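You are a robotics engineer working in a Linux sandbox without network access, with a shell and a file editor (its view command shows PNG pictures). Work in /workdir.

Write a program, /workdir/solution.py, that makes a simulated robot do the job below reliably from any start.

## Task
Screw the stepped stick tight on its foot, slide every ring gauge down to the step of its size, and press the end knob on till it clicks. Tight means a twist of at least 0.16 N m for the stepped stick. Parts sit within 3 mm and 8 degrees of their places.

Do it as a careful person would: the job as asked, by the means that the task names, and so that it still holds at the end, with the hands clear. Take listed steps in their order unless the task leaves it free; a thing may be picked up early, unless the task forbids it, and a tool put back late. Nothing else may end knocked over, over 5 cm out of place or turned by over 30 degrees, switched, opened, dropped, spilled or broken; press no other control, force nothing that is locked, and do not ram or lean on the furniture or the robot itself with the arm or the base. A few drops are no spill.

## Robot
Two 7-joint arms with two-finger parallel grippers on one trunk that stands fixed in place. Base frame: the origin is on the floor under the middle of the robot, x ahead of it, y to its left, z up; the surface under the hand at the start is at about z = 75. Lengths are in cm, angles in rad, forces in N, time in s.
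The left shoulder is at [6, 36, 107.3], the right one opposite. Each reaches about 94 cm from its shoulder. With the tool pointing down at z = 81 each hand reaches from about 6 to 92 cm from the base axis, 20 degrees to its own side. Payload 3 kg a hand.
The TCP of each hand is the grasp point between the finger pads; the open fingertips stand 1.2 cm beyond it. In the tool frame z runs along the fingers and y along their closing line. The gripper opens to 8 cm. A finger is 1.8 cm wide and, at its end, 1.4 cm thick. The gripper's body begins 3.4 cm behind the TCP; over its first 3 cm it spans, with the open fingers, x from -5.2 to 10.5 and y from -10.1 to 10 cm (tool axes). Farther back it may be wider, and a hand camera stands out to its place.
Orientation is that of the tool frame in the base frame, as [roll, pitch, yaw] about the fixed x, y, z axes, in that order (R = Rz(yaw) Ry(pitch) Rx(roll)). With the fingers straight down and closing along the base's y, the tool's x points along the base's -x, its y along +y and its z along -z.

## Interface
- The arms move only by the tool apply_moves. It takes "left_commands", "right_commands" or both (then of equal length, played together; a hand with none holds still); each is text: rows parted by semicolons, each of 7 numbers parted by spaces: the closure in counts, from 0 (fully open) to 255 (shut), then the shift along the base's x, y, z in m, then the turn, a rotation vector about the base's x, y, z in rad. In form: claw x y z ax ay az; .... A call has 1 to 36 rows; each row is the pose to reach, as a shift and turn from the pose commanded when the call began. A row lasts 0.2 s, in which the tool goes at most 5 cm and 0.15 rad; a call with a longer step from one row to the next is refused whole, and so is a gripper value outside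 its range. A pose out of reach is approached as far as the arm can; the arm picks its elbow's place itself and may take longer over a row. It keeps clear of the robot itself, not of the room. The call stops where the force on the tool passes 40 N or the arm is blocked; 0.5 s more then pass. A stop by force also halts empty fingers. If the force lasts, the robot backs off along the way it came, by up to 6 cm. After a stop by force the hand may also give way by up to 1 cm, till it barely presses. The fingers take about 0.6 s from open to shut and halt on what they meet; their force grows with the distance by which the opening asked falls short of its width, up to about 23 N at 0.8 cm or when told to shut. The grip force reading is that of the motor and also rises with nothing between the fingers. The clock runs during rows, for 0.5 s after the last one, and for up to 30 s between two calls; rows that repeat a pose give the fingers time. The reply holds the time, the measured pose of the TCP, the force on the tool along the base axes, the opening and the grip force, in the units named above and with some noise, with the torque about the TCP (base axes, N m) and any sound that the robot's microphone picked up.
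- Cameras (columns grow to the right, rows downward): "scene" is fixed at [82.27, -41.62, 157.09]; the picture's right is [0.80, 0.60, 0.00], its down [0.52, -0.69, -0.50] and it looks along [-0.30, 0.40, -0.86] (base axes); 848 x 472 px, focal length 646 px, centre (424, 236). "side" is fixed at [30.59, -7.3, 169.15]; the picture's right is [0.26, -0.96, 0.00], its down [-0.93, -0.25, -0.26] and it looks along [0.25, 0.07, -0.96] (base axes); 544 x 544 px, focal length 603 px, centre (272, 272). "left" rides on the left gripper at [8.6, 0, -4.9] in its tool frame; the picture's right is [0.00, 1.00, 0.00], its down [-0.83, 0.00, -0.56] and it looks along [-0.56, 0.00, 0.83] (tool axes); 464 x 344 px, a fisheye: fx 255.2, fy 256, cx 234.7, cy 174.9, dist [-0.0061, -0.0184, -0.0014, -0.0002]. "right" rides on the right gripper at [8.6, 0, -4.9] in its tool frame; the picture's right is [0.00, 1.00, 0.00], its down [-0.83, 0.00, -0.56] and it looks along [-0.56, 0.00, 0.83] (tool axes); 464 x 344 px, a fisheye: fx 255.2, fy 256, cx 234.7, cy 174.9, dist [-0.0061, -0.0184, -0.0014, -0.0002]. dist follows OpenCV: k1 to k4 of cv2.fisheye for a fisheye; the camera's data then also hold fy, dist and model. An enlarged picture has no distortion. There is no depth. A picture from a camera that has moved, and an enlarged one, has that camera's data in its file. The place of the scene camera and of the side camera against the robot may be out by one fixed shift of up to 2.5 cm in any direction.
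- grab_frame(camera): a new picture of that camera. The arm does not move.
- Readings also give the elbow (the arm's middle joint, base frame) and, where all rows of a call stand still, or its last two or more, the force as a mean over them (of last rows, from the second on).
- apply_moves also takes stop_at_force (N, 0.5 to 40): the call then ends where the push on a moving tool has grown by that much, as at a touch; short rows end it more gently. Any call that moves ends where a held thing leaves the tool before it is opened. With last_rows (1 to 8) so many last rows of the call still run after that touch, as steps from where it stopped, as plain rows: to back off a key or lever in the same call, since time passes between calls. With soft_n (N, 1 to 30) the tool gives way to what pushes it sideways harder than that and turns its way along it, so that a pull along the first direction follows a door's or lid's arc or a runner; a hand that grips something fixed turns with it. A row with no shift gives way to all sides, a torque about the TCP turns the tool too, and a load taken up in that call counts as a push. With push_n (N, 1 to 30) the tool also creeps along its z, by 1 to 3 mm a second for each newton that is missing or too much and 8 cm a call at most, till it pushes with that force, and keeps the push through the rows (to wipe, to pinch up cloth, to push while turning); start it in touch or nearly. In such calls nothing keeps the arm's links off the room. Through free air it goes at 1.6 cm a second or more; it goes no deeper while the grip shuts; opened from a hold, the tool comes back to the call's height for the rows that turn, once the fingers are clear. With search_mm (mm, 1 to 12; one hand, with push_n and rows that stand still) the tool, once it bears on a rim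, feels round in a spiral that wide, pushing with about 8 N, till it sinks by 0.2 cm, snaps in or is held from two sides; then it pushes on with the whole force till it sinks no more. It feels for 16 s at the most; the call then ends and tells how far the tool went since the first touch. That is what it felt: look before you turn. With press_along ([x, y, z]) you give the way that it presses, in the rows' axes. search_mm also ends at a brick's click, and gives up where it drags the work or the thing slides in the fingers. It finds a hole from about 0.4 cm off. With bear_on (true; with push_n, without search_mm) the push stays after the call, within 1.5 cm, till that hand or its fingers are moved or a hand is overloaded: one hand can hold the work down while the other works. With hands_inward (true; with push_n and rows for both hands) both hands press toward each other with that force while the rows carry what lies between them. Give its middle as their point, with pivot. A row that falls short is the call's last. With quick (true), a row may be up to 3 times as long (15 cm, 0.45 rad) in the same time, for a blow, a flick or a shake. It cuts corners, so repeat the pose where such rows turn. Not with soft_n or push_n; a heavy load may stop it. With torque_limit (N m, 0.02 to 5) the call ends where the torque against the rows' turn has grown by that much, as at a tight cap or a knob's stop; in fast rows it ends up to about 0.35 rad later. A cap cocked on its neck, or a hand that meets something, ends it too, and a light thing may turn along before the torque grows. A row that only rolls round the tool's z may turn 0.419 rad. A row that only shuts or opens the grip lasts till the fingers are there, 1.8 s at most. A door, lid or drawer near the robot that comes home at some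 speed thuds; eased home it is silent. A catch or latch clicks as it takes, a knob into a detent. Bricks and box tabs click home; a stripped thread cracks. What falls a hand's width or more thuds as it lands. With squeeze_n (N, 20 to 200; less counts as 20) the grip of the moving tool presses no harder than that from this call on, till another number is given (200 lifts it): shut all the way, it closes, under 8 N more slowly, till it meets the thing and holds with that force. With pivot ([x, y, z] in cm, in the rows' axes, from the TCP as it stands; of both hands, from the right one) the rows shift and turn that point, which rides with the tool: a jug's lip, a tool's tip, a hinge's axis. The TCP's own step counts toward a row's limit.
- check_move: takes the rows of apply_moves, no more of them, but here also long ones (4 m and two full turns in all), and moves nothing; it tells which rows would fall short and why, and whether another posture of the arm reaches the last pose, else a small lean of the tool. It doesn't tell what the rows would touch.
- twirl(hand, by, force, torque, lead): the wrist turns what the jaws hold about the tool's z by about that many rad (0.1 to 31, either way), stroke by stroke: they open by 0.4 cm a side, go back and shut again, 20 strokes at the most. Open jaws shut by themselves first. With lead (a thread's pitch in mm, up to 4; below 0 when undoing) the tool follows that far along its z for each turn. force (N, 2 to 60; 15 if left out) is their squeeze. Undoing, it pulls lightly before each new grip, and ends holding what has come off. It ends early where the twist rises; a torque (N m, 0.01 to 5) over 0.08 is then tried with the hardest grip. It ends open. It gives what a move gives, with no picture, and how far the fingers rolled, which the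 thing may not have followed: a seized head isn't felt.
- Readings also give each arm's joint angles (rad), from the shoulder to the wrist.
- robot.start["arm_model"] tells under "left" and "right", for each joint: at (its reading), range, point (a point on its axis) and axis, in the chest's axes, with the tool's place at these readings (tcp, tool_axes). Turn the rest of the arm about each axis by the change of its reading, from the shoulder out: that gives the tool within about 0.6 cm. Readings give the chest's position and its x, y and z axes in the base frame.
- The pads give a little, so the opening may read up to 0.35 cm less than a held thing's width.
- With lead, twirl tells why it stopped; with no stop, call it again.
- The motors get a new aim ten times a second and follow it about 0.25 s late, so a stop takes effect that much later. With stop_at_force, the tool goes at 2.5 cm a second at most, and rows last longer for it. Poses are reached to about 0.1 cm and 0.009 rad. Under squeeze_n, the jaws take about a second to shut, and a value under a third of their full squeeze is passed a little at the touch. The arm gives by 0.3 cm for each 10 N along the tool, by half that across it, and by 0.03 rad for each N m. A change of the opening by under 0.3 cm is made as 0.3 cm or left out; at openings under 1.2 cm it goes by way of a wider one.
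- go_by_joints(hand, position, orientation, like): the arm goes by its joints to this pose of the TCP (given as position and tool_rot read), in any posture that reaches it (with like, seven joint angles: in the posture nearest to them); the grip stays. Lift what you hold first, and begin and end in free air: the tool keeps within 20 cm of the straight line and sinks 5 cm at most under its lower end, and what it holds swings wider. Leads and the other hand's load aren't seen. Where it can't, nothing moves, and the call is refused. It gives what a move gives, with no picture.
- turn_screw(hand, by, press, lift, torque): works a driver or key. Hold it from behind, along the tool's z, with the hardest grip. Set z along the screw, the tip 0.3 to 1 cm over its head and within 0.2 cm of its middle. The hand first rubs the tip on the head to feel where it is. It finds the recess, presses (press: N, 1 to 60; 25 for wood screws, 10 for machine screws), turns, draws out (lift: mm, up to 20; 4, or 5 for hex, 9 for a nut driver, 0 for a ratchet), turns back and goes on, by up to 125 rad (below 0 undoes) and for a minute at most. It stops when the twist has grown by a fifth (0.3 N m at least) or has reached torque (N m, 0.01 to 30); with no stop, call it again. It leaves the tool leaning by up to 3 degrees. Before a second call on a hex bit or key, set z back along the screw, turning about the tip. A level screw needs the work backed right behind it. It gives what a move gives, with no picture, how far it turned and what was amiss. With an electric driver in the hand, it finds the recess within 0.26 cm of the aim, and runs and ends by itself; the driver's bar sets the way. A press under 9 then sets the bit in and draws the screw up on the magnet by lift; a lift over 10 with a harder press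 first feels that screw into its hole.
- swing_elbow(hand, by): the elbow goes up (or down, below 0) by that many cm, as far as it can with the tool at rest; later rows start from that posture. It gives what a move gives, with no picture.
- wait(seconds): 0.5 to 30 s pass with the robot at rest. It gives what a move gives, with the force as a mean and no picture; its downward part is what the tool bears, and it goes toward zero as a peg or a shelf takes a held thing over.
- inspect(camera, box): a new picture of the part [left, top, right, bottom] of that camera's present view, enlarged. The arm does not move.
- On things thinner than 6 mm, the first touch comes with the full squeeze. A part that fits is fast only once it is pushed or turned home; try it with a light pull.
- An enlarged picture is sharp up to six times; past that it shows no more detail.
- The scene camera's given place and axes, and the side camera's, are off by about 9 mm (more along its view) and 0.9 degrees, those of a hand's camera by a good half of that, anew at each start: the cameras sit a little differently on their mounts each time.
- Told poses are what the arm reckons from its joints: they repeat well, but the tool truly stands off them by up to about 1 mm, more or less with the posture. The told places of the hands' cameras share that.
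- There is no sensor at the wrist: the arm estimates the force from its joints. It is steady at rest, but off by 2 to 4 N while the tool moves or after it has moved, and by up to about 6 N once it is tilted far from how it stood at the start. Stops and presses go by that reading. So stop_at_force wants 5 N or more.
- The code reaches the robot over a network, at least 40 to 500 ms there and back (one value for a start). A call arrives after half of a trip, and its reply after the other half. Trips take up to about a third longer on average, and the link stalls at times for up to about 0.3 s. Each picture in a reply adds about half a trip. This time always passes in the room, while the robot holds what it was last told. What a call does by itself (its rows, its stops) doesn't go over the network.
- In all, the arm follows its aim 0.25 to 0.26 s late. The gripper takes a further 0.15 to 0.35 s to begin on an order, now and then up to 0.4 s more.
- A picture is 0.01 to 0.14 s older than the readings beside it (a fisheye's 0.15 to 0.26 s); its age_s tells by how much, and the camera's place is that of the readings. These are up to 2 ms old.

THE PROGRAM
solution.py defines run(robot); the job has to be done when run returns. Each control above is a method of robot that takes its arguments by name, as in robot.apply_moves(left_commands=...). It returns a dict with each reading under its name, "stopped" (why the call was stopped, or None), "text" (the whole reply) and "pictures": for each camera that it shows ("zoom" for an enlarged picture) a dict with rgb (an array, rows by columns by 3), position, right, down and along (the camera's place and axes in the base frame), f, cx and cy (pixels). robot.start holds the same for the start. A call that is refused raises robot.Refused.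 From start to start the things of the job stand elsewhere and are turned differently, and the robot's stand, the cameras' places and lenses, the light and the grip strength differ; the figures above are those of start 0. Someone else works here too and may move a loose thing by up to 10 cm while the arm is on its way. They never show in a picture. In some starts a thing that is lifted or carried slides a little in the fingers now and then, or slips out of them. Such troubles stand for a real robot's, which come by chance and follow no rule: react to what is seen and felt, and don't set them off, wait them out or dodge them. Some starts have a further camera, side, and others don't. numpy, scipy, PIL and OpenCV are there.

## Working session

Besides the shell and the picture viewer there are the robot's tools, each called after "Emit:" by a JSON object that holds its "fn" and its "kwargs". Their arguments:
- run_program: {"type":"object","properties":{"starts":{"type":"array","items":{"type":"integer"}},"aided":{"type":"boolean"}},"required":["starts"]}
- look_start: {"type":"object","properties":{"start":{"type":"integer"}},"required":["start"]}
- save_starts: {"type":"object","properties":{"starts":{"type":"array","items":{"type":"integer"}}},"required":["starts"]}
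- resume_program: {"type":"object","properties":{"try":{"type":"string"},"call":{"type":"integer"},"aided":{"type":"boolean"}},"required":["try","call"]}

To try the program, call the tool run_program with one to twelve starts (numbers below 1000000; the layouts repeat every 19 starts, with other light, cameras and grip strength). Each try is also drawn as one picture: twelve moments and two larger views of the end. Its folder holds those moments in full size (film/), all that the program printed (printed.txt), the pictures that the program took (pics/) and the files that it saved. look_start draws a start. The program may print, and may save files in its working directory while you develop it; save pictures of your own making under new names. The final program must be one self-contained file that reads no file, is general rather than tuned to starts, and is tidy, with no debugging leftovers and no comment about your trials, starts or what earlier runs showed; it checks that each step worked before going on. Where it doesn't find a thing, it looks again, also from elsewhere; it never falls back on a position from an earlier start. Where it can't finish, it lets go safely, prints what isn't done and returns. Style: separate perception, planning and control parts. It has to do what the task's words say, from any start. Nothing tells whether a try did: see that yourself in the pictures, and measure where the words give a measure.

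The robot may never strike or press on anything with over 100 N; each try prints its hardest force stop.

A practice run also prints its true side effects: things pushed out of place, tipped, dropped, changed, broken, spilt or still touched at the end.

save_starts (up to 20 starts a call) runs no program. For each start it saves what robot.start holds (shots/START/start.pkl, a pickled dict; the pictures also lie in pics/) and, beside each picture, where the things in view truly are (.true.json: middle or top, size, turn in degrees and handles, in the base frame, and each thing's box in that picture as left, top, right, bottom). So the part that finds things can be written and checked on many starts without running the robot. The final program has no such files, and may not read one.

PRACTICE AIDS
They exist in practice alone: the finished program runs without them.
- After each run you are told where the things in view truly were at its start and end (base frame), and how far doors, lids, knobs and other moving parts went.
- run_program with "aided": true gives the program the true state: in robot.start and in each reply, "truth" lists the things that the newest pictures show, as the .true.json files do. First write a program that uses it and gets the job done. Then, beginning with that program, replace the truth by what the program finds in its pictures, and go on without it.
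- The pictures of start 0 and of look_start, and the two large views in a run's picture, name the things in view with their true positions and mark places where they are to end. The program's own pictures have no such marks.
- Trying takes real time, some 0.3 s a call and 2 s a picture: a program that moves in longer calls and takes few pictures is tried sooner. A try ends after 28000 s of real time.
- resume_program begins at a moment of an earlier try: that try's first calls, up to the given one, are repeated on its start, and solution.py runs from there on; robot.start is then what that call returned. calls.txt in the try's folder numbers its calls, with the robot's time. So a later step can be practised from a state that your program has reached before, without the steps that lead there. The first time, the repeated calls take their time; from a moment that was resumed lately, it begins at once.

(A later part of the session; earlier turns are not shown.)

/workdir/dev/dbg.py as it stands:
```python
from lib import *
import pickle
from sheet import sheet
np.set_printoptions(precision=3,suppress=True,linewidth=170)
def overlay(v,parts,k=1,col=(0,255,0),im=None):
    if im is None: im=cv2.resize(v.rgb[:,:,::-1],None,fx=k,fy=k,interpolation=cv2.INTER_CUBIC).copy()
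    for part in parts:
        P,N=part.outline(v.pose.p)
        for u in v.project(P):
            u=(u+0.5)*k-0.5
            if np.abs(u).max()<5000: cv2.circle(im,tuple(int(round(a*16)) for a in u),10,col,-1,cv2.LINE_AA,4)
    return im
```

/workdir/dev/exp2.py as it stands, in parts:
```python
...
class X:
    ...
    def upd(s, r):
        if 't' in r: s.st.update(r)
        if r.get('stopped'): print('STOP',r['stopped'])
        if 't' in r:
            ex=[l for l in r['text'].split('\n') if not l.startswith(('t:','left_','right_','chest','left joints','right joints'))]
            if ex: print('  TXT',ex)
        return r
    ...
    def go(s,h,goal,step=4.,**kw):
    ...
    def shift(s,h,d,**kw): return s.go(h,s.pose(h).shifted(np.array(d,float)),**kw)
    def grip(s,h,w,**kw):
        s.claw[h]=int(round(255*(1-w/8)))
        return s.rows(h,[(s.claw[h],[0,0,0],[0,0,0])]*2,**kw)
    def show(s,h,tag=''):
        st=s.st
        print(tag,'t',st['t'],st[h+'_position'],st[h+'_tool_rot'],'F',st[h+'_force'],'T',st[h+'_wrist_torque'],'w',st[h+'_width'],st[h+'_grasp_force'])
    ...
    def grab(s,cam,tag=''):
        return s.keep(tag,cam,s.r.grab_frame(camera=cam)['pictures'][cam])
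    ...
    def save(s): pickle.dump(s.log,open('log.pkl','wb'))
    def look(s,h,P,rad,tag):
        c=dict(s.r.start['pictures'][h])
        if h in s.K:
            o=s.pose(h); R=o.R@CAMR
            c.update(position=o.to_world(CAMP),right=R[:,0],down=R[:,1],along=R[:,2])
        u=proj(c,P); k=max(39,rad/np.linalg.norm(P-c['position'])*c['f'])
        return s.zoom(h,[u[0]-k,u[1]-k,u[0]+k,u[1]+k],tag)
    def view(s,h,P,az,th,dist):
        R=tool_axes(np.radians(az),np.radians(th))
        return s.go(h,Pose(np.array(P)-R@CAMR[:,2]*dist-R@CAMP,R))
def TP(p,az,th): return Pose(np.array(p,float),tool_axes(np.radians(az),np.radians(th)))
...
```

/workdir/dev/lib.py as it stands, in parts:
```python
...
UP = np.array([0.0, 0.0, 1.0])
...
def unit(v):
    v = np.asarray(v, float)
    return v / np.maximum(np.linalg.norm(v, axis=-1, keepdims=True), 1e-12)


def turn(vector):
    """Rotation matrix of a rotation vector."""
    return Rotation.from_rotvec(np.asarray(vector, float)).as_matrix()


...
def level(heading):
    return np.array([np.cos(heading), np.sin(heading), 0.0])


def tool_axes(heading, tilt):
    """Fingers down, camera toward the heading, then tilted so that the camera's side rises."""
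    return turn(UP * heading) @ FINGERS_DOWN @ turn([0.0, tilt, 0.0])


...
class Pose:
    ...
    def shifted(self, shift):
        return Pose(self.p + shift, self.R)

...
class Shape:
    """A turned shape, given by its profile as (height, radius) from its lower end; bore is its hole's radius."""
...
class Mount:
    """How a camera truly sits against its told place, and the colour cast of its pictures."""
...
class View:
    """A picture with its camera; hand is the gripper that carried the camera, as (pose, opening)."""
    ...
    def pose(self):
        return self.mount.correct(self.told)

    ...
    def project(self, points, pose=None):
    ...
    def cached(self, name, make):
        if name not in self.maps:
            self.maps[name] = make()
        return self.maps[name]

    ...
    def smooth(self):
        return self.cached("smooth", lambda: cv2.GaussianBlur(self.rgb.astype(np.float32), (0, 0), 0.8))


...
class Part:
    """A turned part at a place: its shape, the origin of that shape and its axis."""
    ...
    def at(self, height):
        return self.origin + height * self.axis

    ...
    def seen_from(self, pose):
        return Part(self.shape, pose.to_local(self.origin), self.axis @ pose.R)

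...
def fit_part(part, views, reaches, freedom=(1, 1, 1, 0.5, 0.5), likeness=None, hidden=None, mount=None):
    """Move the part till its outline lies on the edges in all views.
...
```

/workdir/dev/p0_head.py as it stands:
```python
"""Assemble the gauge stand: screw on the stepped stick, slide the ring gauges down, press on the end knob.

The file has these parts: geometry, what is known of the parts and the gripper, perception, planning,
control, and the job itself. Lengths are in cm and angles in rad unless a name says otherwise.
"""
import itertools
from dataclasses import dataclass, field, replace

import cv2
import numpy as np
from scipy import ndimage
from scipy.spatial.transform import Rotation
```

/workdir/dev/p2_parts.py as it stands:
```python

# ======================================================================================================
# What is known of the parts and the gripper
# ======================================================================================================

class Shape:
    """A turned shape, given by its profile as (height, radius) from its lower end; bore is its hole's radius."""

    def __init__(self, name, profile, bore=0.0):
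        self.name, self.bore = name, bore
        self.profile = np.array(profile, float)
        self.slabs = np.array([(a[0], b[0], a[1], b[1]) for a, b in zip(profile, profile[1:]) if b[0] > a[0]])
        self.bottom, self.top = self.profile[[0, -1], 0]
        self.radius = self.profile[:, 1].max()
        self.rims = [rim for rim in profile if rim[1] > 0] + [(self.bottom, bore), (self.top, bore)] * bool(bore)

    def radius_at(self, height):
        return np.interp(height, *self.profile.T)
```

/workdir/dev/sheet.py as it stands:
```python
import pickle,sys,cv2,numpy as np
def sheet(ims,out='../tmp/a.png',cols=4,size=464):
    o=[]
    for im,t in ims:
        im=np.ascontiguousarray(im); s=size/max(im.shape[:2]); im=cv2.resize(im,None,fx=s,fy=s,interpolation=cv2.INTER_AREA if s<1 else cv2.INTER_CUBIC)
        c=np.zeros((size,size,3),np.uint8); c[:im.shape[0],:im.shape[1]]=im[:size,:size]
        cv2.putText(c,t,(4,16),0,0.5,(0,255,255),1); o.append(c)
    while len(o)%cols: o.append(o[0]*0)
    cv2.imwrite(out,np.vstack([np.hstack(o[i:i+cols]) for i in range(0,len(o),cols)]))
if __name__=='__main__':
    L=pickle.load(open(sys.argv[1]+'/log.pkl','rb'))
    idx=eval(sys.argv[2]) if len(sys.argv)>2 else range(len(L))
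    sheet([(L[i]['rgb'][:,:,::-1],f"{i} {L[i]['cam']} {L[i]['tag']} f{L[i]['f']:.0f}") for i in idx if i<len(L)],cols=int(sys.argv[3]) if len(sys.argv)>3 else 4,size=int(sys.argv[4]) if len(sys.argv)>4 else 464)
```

View /workdir/tmp/a.png

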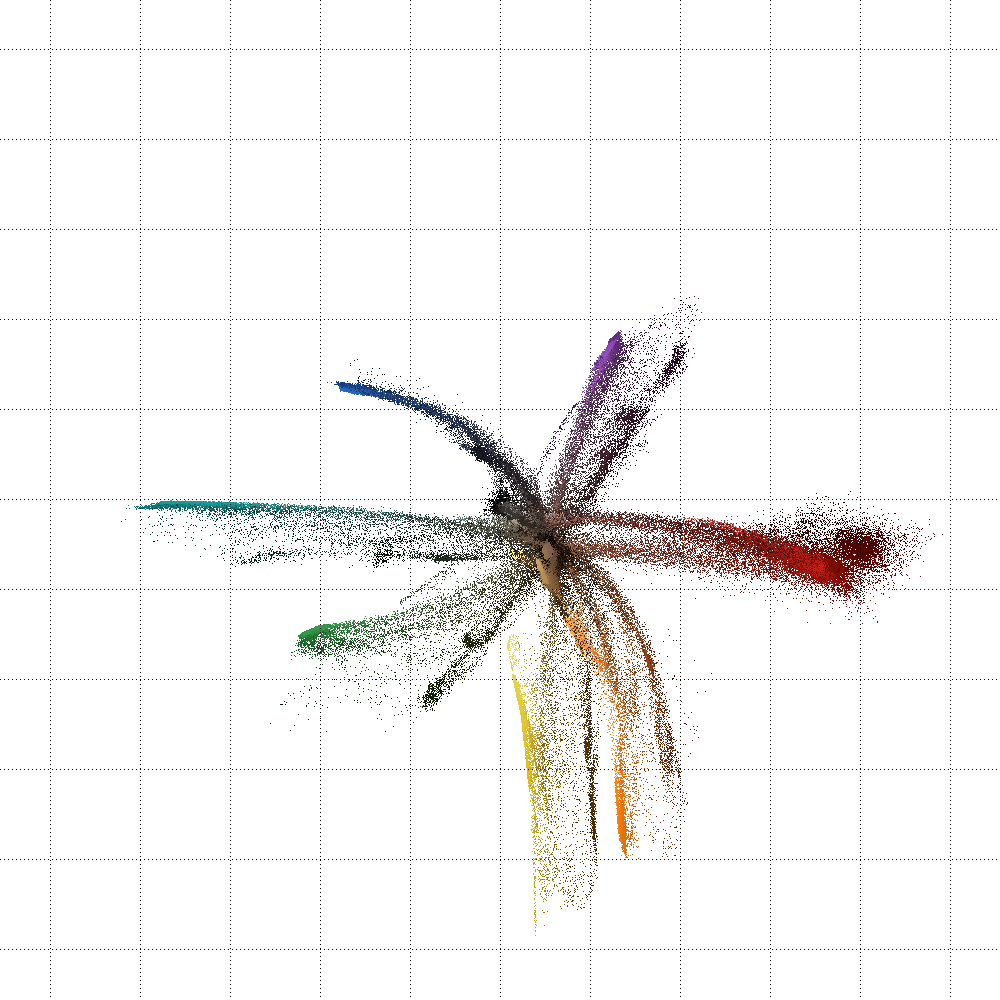

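```bash
cd /workdir/dev; cat > p4_colour.py <<'EOF'

# ======================================================================================================
# Perception: colours
# ======================================================================================================

TABLE_TINT = np.array([0.26, -0.29])


def ramp(value, zero, one):
    return np.clip((value - zero) / (one - zero), 0, 1).astype(np.float32)


def raw_tint(colour):
    """Red and blue against green, in logarithms: it does not change with shade, and grey is zero."""
    log = np.log(colour + 6)
    return log[..., [0, 2]] - log[..., [1]]


def tint(view):
    return view.cached("tint", lambda: (raw_tint(view.smooth) - view.mount.cast).astype(np.float32))


def off_wood(view):
    """For each pixel how far its tint is from the table's, and in which direction (degrees)."""
    def make():
        a, b = np.moveaxis(tint(view) - TABLE_TINT, -1, 0)
        return np.hypot(a, b), np.degrees(np.arctan2(b, a))
    return view.cached("off_wood", make)


def lightness(view):
    """Brightness with the table's in this picture as 1."""
    def make():
        green = view.smooth[..., 1]
        wood = green[(off_wood(view)[0] < 0.07) & (green > 35)]
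        return green / (np.percentile(wood, 40) if len(wood) > 2000 else 90.0)
    return view.cached("lightness", make)


def greyness(view):
    return view.cached("grey", lambda: ramp(np.linalg.norm(tint(view), axis=-1), 0.30, 0.17))


def looks_dark(view):
    def make():
        dull = ramp(np.linalg.norm(tint(view), axis=-1), 0.5, 0.4)
        return np.maximum(greyness(view) * ramp(lightness(view), 1.5, 1.1), dull * ramp(lightness(view), 0.55, 0.35))
    return view.cached("dark", make)


def looks_metal(view):
    return view.cached("metal", lambda: greyness(view) * ramp(lightness(view), 0.5, 0.9))

EOF
cat p0_head.py p1_geom.py p2_parts.py p3_view.py p4_colour.py > lib.py
cat > t_foot.py <<'EOF'
from dbg import *
L=pickle.load(open('../runs/008_start0/log.pkl','rb'))
FOOT=Shape('foot',[(0,4.5),(.6,4.5),(.8,4.35),(.8,2),(1.4,2),(1.4,0.3),(2.6,0.3)])
M={}
for h in ('left','right'):
    m=M[h]=Mount(); V=[View(p,m) for p in L if p['cam']==h and p['tag']=='foot']
    f=Part(FOOT,np.array([65.5,-2.5,75]),UP)
    f,s=fit_part(f,V,[1.5,1,1,0.5,0.5,0.3,0.15,0.1,0.05],(2,2,.01,0,0),mount=m,likeness=looks_dark)
    print(h,f.origin,s,m.error)
    for v in V:
        g,s=fit_part(f,[v],[0.3,0.2,0.1,0.05,0.05],(2,2,1,0,0),likeness=looks_dark); print('   ',g.origin-f.origin,s)
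def stick(c=2.0,p=1.55,top=13.9):
    pr=[(0,1.6),(0.1,1.7),(1.4,1.7),(1.4,1.6),(c,1.6)]
    for k in range(7): r=1.2-0.1*k; pr+=[(c+k*p,r),(c+(k+1)*p,r)]
    return Shape('stick',pr+[(c+7*p,.4),(top,.4)])
V=[View(p,M['left']) for p in L if p['tag']=='stepped stick']
a=-level(np.radians(25)); 
st=Part(stick(),np.array([67.3,21.9,76.65])-6.95*a,a)
st,s=fit_part(st,V,[1,.5,.3,.2,.1,.05],likeness=looks_metal); print(st.at(6.95),st.axis,s)
ims=[]
for v in V:
    e=unit(np.cross(st.axis,v.pose.p-st.at(7)))
    Z,R=np.meshgrid(np.arange(-.5,14.5,0.008),np.arange(-2,2,0.008))
    im=cv2.remap(v.rgb[:,:,::-1].copy(),*np.moveaxis(v.project(st.origin+Z[...,None]*st.axis+R[...,None]*e).astype(np.float32),-1,0),cv2.INTER_CUBIC)
    for z,r in st.shape.profile:
        for sg in(1,-1): cv2.circle(im,(int((z+.5)/.008),int((2+sg*r)/.008)),2,(0,255,0),-1)
    print(st.axis@(v.pose.p-st.origin))
    ims.append(im)
cv2.imwrite('../tmp/a.png',np.vstack(ims))
EOF
python3 t_foot.py
```

```text
left [65.528 -3.511 74.999] 0.6060606060606061 [-0.305 -0.108  0.702  0.002 -0.004  0.001]
    [-0.349  0.014  0.54 ] 0.9090909090909091
    [ 0.013 -0.003 -0.018] 0.8636363636363636
    [-0.001  0.008  0.008] 0.9300699300699301
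    [-0.03  -0.032  0.078] 0.9416666666666667
    [ 0.004  0.002 -0.02 ] 0.9333333333333333
    [0.099 0.06  0.782] 0.9416666666666667
    [ 0.005 -0.003  0.113] 0.7380952380952381
right [65.471 -3.33  75.003] 0.58584686774942 [-0.523  0.006  1.638  0.003 -0.001 -0.001]
    [-0.417  0.038  0.473] 0.9166666666666666
    [-0.01  -0.006  0.018] 0.8307692307692308
    [-0.026 -0.009  0.082] 0.7661290322580645
    [-0.015 -0.026  0.163] 0.9398496240601504
    [ 0.007  0.001 -0.009] 0.9416666666666667
    [ 0.138 -0.063  0.835] 0.926605504587156
    [-0.026  0.035 -0.006] 0.7037037037037037
[67.467 21.804 74.737] [-0.908 -0.39  -0.154] 0.39420289855072466
3.4789715324015003
-2.303682106042957
```

View /workdir/tmp/a.png

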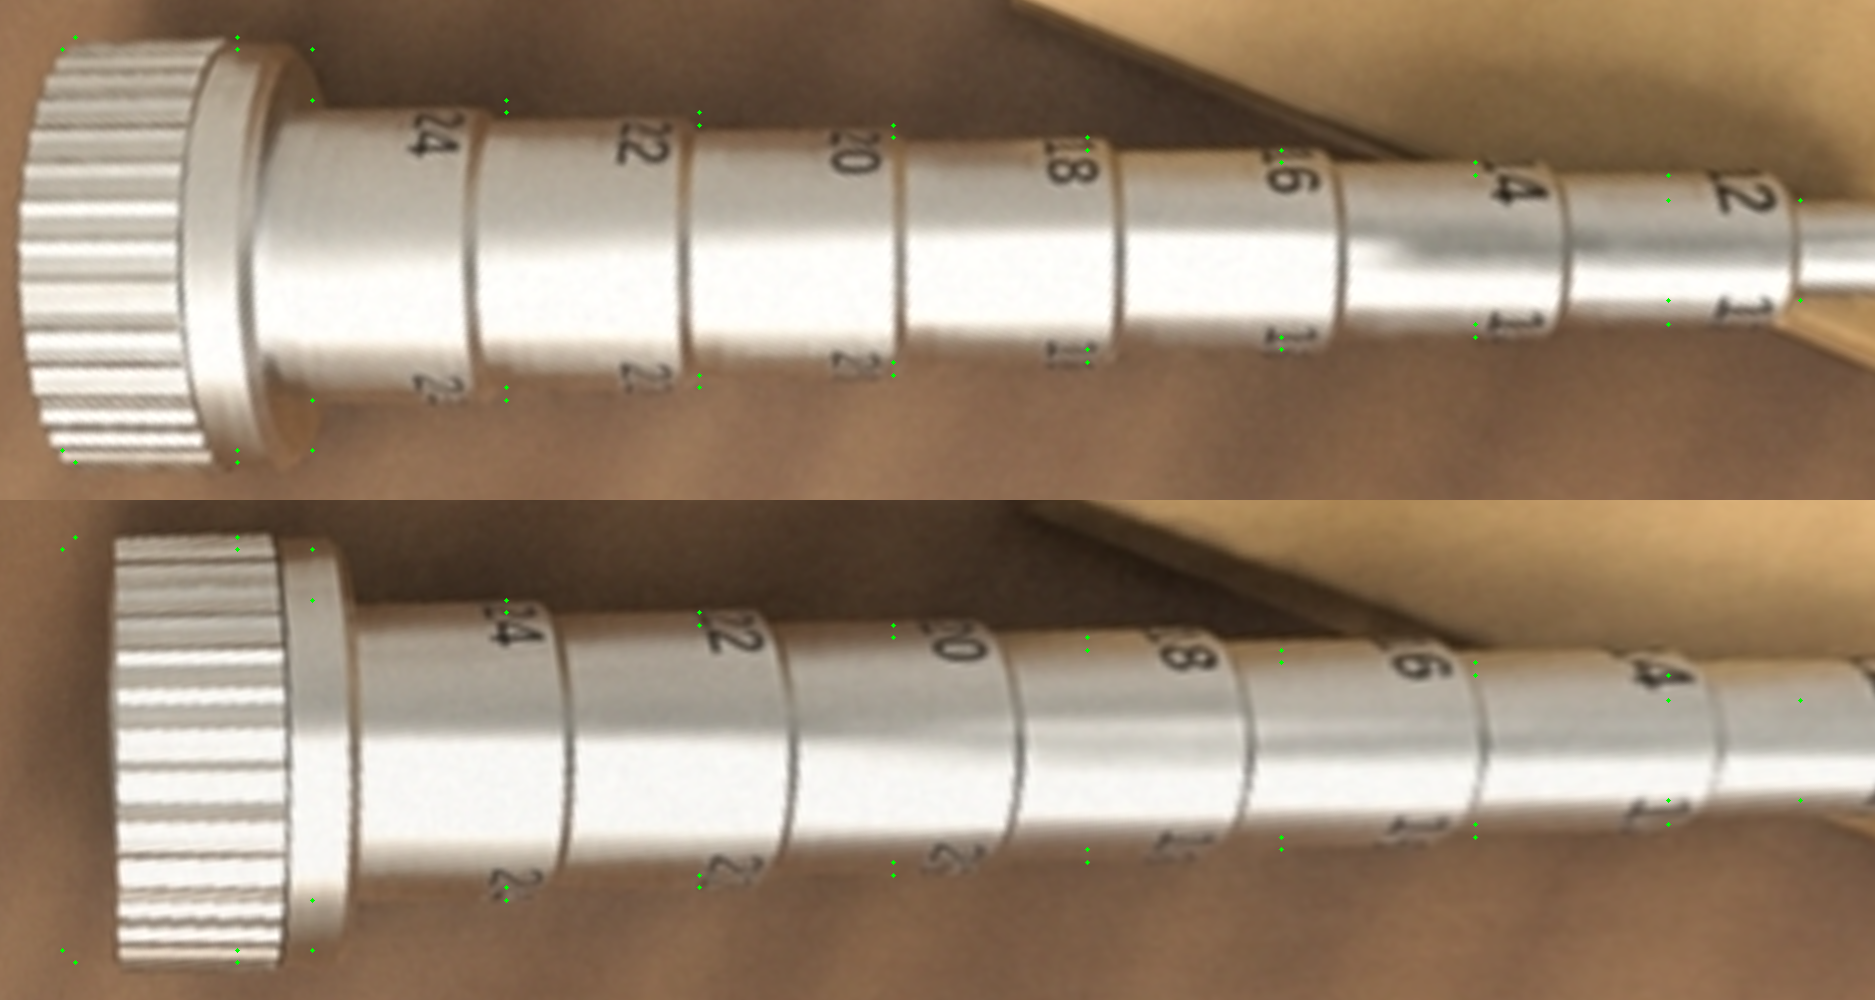

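```bash
cd /workdir/dev; cat > t_foot.py <<'EOF'
from dbg import *
L=pickle.load(open('../runs/008_start0/log.pkl','rb'))
M={}
for R,hh,c in ((4.7,.8,.15),(4.8,.8,.15),(4.8,.8,.2),(4.9,.8,.15),(4.8,.7,.15),(4.8,.9,.15)):
  FOOT=Shape('foot',[(0,R),(hh-c,R),(hh,R-c),(hh,2),(1.4,2),(1.4,0.3),(2.6,0.3)])
  for h in ('left','right'):
    m=M[h]=Mount(); V=[View(p,m) for p in L if p['cam']==h and p['tag']=='foot']
    f=Part(FOOT,np.array([65.5,-3.5,75]),UP)
    f,s=fit_part(f,V,[1.5,1,1,0.5,0.5,0.3,0.15,0.1,0.05],(2,2,1,0,0),mount=m,likeness=looks_dark)
    print(R,hh,c,h,f.origin,round(s,2),m.error)
    if R==4.8 and hh==.8 and c==.15: print(np.array([fit_part(f,[v],[0.3,0.2,0.1,0.05,0.05],(2,2,1,0,0),likeness=looks_dark)[0].origin-f.origin for v in V]).T)
EOF
python3 t_foot.py
```

```text
4.7 0.8 0.15 left [65.576 -3.54  74.967] 0.75 [-0.357 -0.174 -0.127 -0.001 -0.002 -0.   ]
4.7 0.8 0.15 right [65.492 -3.366 75.047] 0.8 [-0.482 -0.138  0.833 -0.005 -0.005  0.006]
4.8 0.8 0.15 left [65.589 -3.544 75.014] 0.73 [-0.4   -0.227 -0.571 -0.004 -0.    -0.005]
[[ 0.049  0.016  0.002 -0.04   0.001  0.012 -0.053]
 [ 0.035 -0.019  0.007 -0.058  0.     0.004  0.022]
 [ 0.047 -0.031  0.001 -0.029  0.006 -0.067 -0.056]]
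4.8 0.8 0.15 right [65.523 -3.38  75.027] 0.88 [-0.505 -0.164  0.439 -0.007 -0.005  0.003]
[[ 0.005 -0.013 -0.008 -0.015  0.012  0.007  0.02 ]
 [-0.005 -0.005 -0.013 -0.002  0.006 -0.006  0.031]
 [-0.007  0.022  0.029  0.006 -0.017 -0.054  0.035]]
4.8 0.8 0.2 left [65.591 -3.552 75.009] 0.79 [-0.317 -0.107 -0.524  0.002 -0.004 -0.003]
4.8 0.8 0.2 right [65.517 -3.381 75.066] 0.87 [-0.504 -0.154  0.462 -0.006 -0.005  0.004]
4.9 0.8 0.15 left [65.623 -3.578 74.889] 0.73 [-0.317 -0.199 -0.905 -0.001 -0.005 -0.002]
4.9 0.8 0.15 right [65.543 -3.396 75.008] 0.76 [-0.455 -0.114  0.064 -0.004 -0.008  0.003]
4.8 0.7 0.15 left [65.584 -3.54  75.132] 0.75 [-0.408 -0.22  -0.591 -0.004 -0.    -0.001]
4.8 0.7 0.15 right [65.513 -3.382 75.111] 0.88 [-0.503 -0.152  0.47  -0.006 -0.005  0.006]
4.8 0.9 0.15 left [65.595 -3.547 74.916] 0.74 [-0.408 -0.25  -0.59  -0.005 -0.    -0.005]
4.8 0.9 0.15 right [65.525 -3.379 74.946] 0.85 [-0.505 -0.176  0.4   -0.007 -0.005  0.005]
```

```bash
cd /workdir/dev; cat > t_stick.py <<'EOF'
from dbg import *
L=pickle.load(open('../runs/008_start0/log.pkl','rb'))
m=Mount(); m.error=np.array([-0.317,-0.107,-0.524,0.002,-0.004,-0.003])
def stick(c=2.0,p=1.55,top=13.9):
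    pr=[(0,1.6),(0.1,1.7),(1.4,1.7),(1.4,1.6),(c,1.6)]
    for k in range(7): r=1.2-0.1*k; pr+=[(c+k*p,r),(c+(k+1)*p,r)]
    return Shape('stick',pr+[(c+7*p,.4),(top,.4)])
V=[View(p,m) for p in L if p['tag']=='stepped stick']
a=unit(-level(np.radians(25))+[0,0,-0.02]); 
st=Part(stick(),np.array([67.38,21.85,76.62])-6.95*a,a)
ims=[]
for v in V:
    e=unit(np.cross(st.axis,v.pose.p-st.at(7)))
    Z,R=np.meshgrid(np.arange(-.5,14.5,0.008),np.arange(-2,2,0.008))
    im=cv2.remap(v.rgb[:,:,::-1].copy(),*np.moveaxis(v.project(st.origin+Z[...,None]*st.axis+R[...,None]*e).astype(np.float32),-1,0),cv2.INTER_CUBIC)
    for z,r in st.shape.profile:
        for sg in(1,-1): cv2.circle(im,(int((z+.5)/.008),int((2+sg*r)/.008)),2,(0,255,0),-1)
    for z in range(15): cv2.line(im,(int((z+.5)/.008),0),(int((z+.5)/.008),15),(0,255,255),1)
    print(st.axis@(v.pose.p-st.origin))
    ims.append(im)
cv2.imwrite('../tmp/a.png',np.vstack(ims))
EOF
python3 t_stick.py
```

```text
6.246709909242664
-0.14910331809851934
```

View /workdir/tmp/a.png

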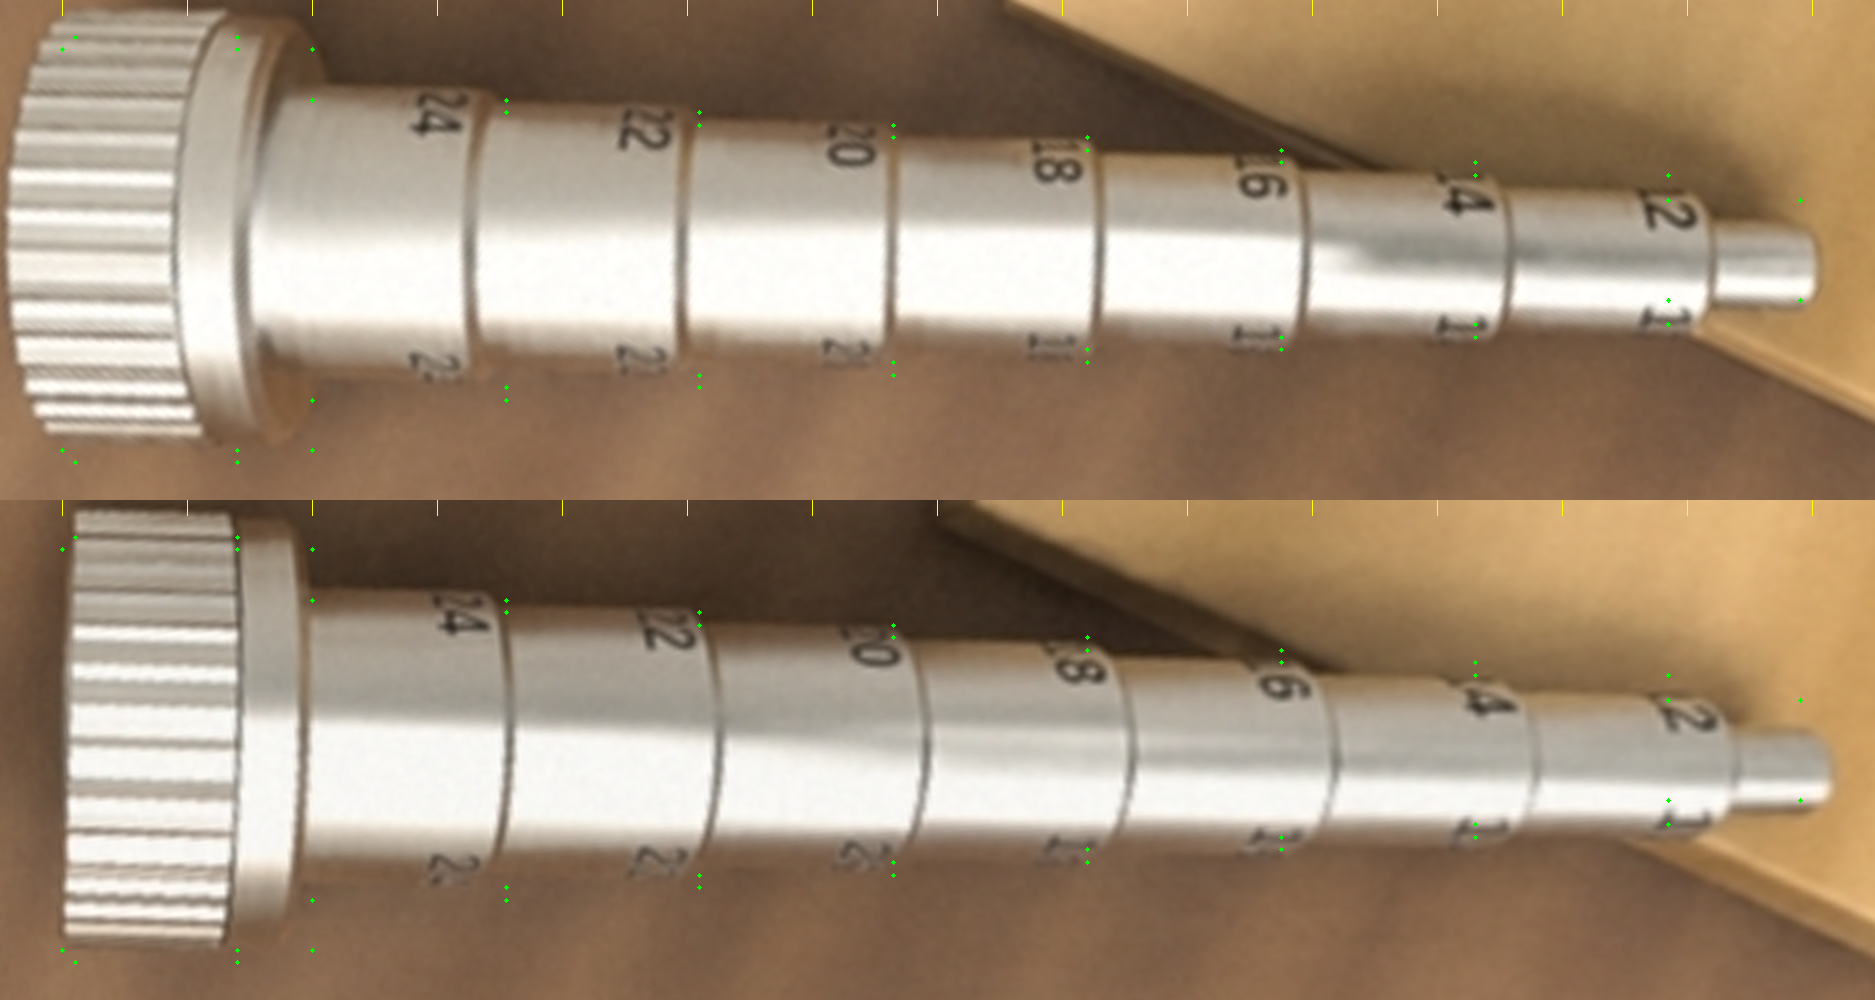

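```bash
cd /workdir/dev; cat >> exp2.py <<'EOF'
def stickshape():
    pr=[(0,1.62),(0.08,1.7),(1.3,1.7),(1.3,1.62),(1.9,1.62)]
    for k in range(7): r=1.18-0.1*k; pr+=[(1.9+k*1.6,r),(1.9+(k+1)*1.6,r)]
    return Shape('stick',pr+[(13.1,.35),(13.9,.35)])
ST=stickshape()
MM={'left':Mount(),'right':Mount()}
MM['left'].error=np.array([-0.317,-0.107,-0.524,0.002,-0.004,-0.003]); MM['right'].error=np.array([-0.505,-0.164,0.439,-0.007,-0.005,0.003])
FT={'left':np.array([65.59,-3.55,75]),'right':np.array([65.52,-3.38,75])}
def rest(x,h,tag=''):
    x.upd(x.r.wait(seconds=0.5)); x.show(h,tag)
EOF
cat > e3.py <<'EOF'
def run(robot):
    x=X(robot); h='left'
    try:
        x.go('right',TP([38,-33,105],180,0))
        a=unit(-level(np.radians(23.5))+[0,0,-0.02]); st=Part(ST,np.array([67.38,21.85,76.62])-6.95*a,a)
        R=tool_axes(np.radians(203.5),np.radians(-15)); g=Pose(st.at(7.5)-0.3*R[:,2],R)
        x.grip(h,4.0); x.go(h,g.shifted(UP*8)); x.show(h,'above'); rest(x,h,'above')
        x.go(h,g,step=1.5); rest(x,h,'down')
        x.grip(h,0); x.show(h,'grip'); x.grab(h,'grip')
        x.shift(h,[0,0,10],step=2); rest(x,h,'lift'); x.grab(h,'lift')
        held=st.seen_from(g)
        R=tool_axes(np.radians(30),0); R=R@turn([0,np.arctan2(held.axis[0],-held.axis[2]),0]); print(R@held.axis)
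        S=np.array([45,15,75.]); u=Pose(S-R@held.origin,R)
        x.go(h,Pose(u.p+UP*14,tool_axes(np.radians(30),np.radians(20)))); x.go(h,u.shifted(UP*10)); x.go(h,u.shifted(UP*1)); rest(x,h,'over'); x.grab(h,'over'); x.look('scene',S+UP*7,12,'over')
        x.go(h,u.shifted(-UP*0.6),step=0.2,stop_at_force=6); x.show(h,'touch'); rest(x,h,'touch'); print(u.p)
        x.grip(h,4.5); x.show(h,'open')
        x.shift(h,-u.R[:,2]*6*[1,1,0]+UP*1); x.grab(h,'left it'); x.shift(h,UP*14)
        T=S+UP*13.9
        x.view(h,T,30,34,14); rest(x,h); x.look(h,T,2,'top')
        x.view(h,T,30,15,14); rest(x,h); x.look(h,T-UP*5,5,'obl')
        x.go(h,TP(T+UP*2.5,30,0)); rest(x,h); x.look(h,T-UP*5,7,'pre')
        x.go(h,TP(S+UP*11.3,30,0),step=1); rest(x,h); x.look(h,T-UP*5,7,'around')
    finally: x.save()
EOF
cat lib.py exp2.py e3.py > ../solution.py
```

```text
(no output)
```

Emit:
{"fn": "run_program", "kwargs": {"starts": [0]}}

```text
start 0: the program ran to its end; ended at 49 s after 36 calls; force stops 0; side effects: none; picture: runs/009_start0/film.png
truly, at the start (base frame, cm): blue ring gauge middle [50.5, -13.8, 75.4], turned -95.0 degrees; orange ring gauge middle [49.8, 3.5, 75.4], turned -21.0 degrees; green ring gauge middle [73.9, -21.5, 75.4], turned -85.0 degrees; purple ring gauge middle [59.6, 3.8, 75.4], turned -52.0 degrees; yellow ring gauge middle [74.7, -12.7, 75.4], turned 111.0 degrees; red ring gauge middle [67.7, 1.1, 76.0], turned -16.0 degrees; teal ring gauge middle [57.2, -5.3, 75.4], turned 13.0 degrees; stepped stick middle [67.3, 21.9, 76.6], turned 115.0 degrees; end knob middle [72.0, 8.5, 75.9], turned 79.0 degrees; stick board middle [60.7, 15.8, 76.0], turned -90.0 degrees; crucible middle [64.6, 33.3, 76.8], turned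 -80.0 degrees; gauge board middle [63.5, -20.5, 75.8], turned -90.0 degrees; gauge leaflet middle [87.9, -4.7, 88.3], turned -89.0 degrees; crucible carriage middle [55.0, 33.0, 75.9], turned -93.0 degrees; plaster flask middle [64.5, 42.0, 78.3], turned -90.0 degrees; flask chock middle [64.5, 42.0, 76.2], turned -90.0 degrees
truly, at the end (base frame, cm): blue ring gauge middle [50.5, -13.8, 75.4], turned -95.0 degrees; orange ring gauge middle [49.8, 3.5, 75.4], turned -21.0 degrees; green ring gauge middle [73.9, -21.5, 75.4], turned -85.0 degrees; purple ring gauge middle [59.6, 3.8, 75.4], turned -52.0 degrees; yellow ring gauge middle [74.7, -12.7, 75.4], turned 111.0 degrees; red ring gauge middle [67.7, 1.1, 76.0], turned -16.0 degrees; teal ring gauge middle [57.2, -5.3, 75.4], turned 13.0 degrees; stepped stick middle [47.3, 16.3, 81.9], turned -123.0 degrees; end knob middle [72.0, 8.5, 75.9], turned 79.0 degrees; stick board middle [60.6, 16.1, 76.0], turned -88.0 degrees; crucible carriage middle [55.0, 33.0, 75.9], turned -93.0 degrees; crucible middle [64.6, 33.3, 76.8], turned -80.0 degrees; flask cradle middle [55.0, 41.5, 76.3], turned -86.0 degrees; plaster flask middle [64.5, 42.0, 78.3], turned -90.0 degrees; flask chock middle [64.5, 42.0, 76.2], turned -90.0 degrees; gauge board middle [63.5, -20.5, 75.8], turned -90.0 degrees
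above t 5.7 [66.82, 21.59, 84.88] [-3.14, 0.262, -2.731] F [0.5, 0.3, 1.2] T [0.14, 0.05, 0.06] w 4.0 0.1
above t 6.9 [66.78, 21.63, 84.9] [-3.14, 0.26, -2.733] F [-0.1, 0.1, 1.3] T [0.06, 0.03, 0.12] w 4.0 0.1
down t 10.2 [66.89, 21.57, 77.41] [-3.131, 0.262, -2.731] F [-1.0, 1.7, 10.3] T [-0.36, 0.02, 0.12] w 3.98 0.1
grip t 11.8 [67.01, 21.47, 77.39] [-3.129, 0.263, -2.723] F [1.3, -1.5, 9.8] T [0.05, 0.01, 0.17] w 1.86 23.0
lift t 15.2 [66.83, 21.6, 86.88] [3.14, 0.262, -2.726] F [1.1, -0.1, -1.9] T [0.14, 0.39, 0.26] w 1.88 23.1
[ 7.81104610e-17 -2.74193947e-17  1.00000000e+00]
over t 27.3 [44.76, 14.89, 83.59] [-3.14, -1.33, 0.522] F [0.1, -1.2, 0.0] T [0.16, 0.24, 0.34] w 1.88 23.0
STOP stopped in row 7 (left hand): the force on the tool changed by as much as was asked; the commanded pose now lies on the row's line, as far along as the tool got
  TXT ["stopped in row 7 (left hand): the force on the tool changed by as much as was asked; the commanded pose now lies on the row's line, as far along as the tool got"]
touch t 30.0 [44.82, 14.87, 82.66] [3.141, -1.331, 0.524] F [0.0, -1.5, 3.3] T [0.05, 0.19, 0.36] w 1.88 23.1
touch t 31.2 [44.82, 14.86, 82.66] [3.141, -1.331, 0.524] F [0.3, -1.6, 3.7] T [0.05, 0.14, 0.35] w 1.88 23.4
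[44.74775069 14.85436379 82.57183579]
open t 32.6 [44.74, 14.82, 82.67] [3.141, -1.331, 0.524] F [0.2, -1.7, 4.0] T [0.04, 0.28, 0.46] w 4.48 0.0
 t 39.1 [41.32, 12.82, 94.02] [3.133, -0.588, 0.529] F [-0.1, 0.1, 2.1] T [-0.08, 0.26, 0.27] w 4.48 0.1
 t 42.0 [42.88, 13.75, 95.08] [-3.138, -0.262, 0.522] F [0.4, 0.2, 0.7] T [0.08, -0.1, 0.02] w 4.48 0.0
 t 44.9 [45.02, 14.99, 91.48] [3.14, -0.003, 0.525] F [0.4, 0.7, -0.3] T [-0.08, 0.0, 0.25] w 4.48 0.0
 t 48.5 [44.99, 15.07, 86.27] [-3.14, -0.002, 0.525] F [0.5, 0.9, 1.2] T [-0.19, -0.16, 0.17] w 4.48 0.1
```

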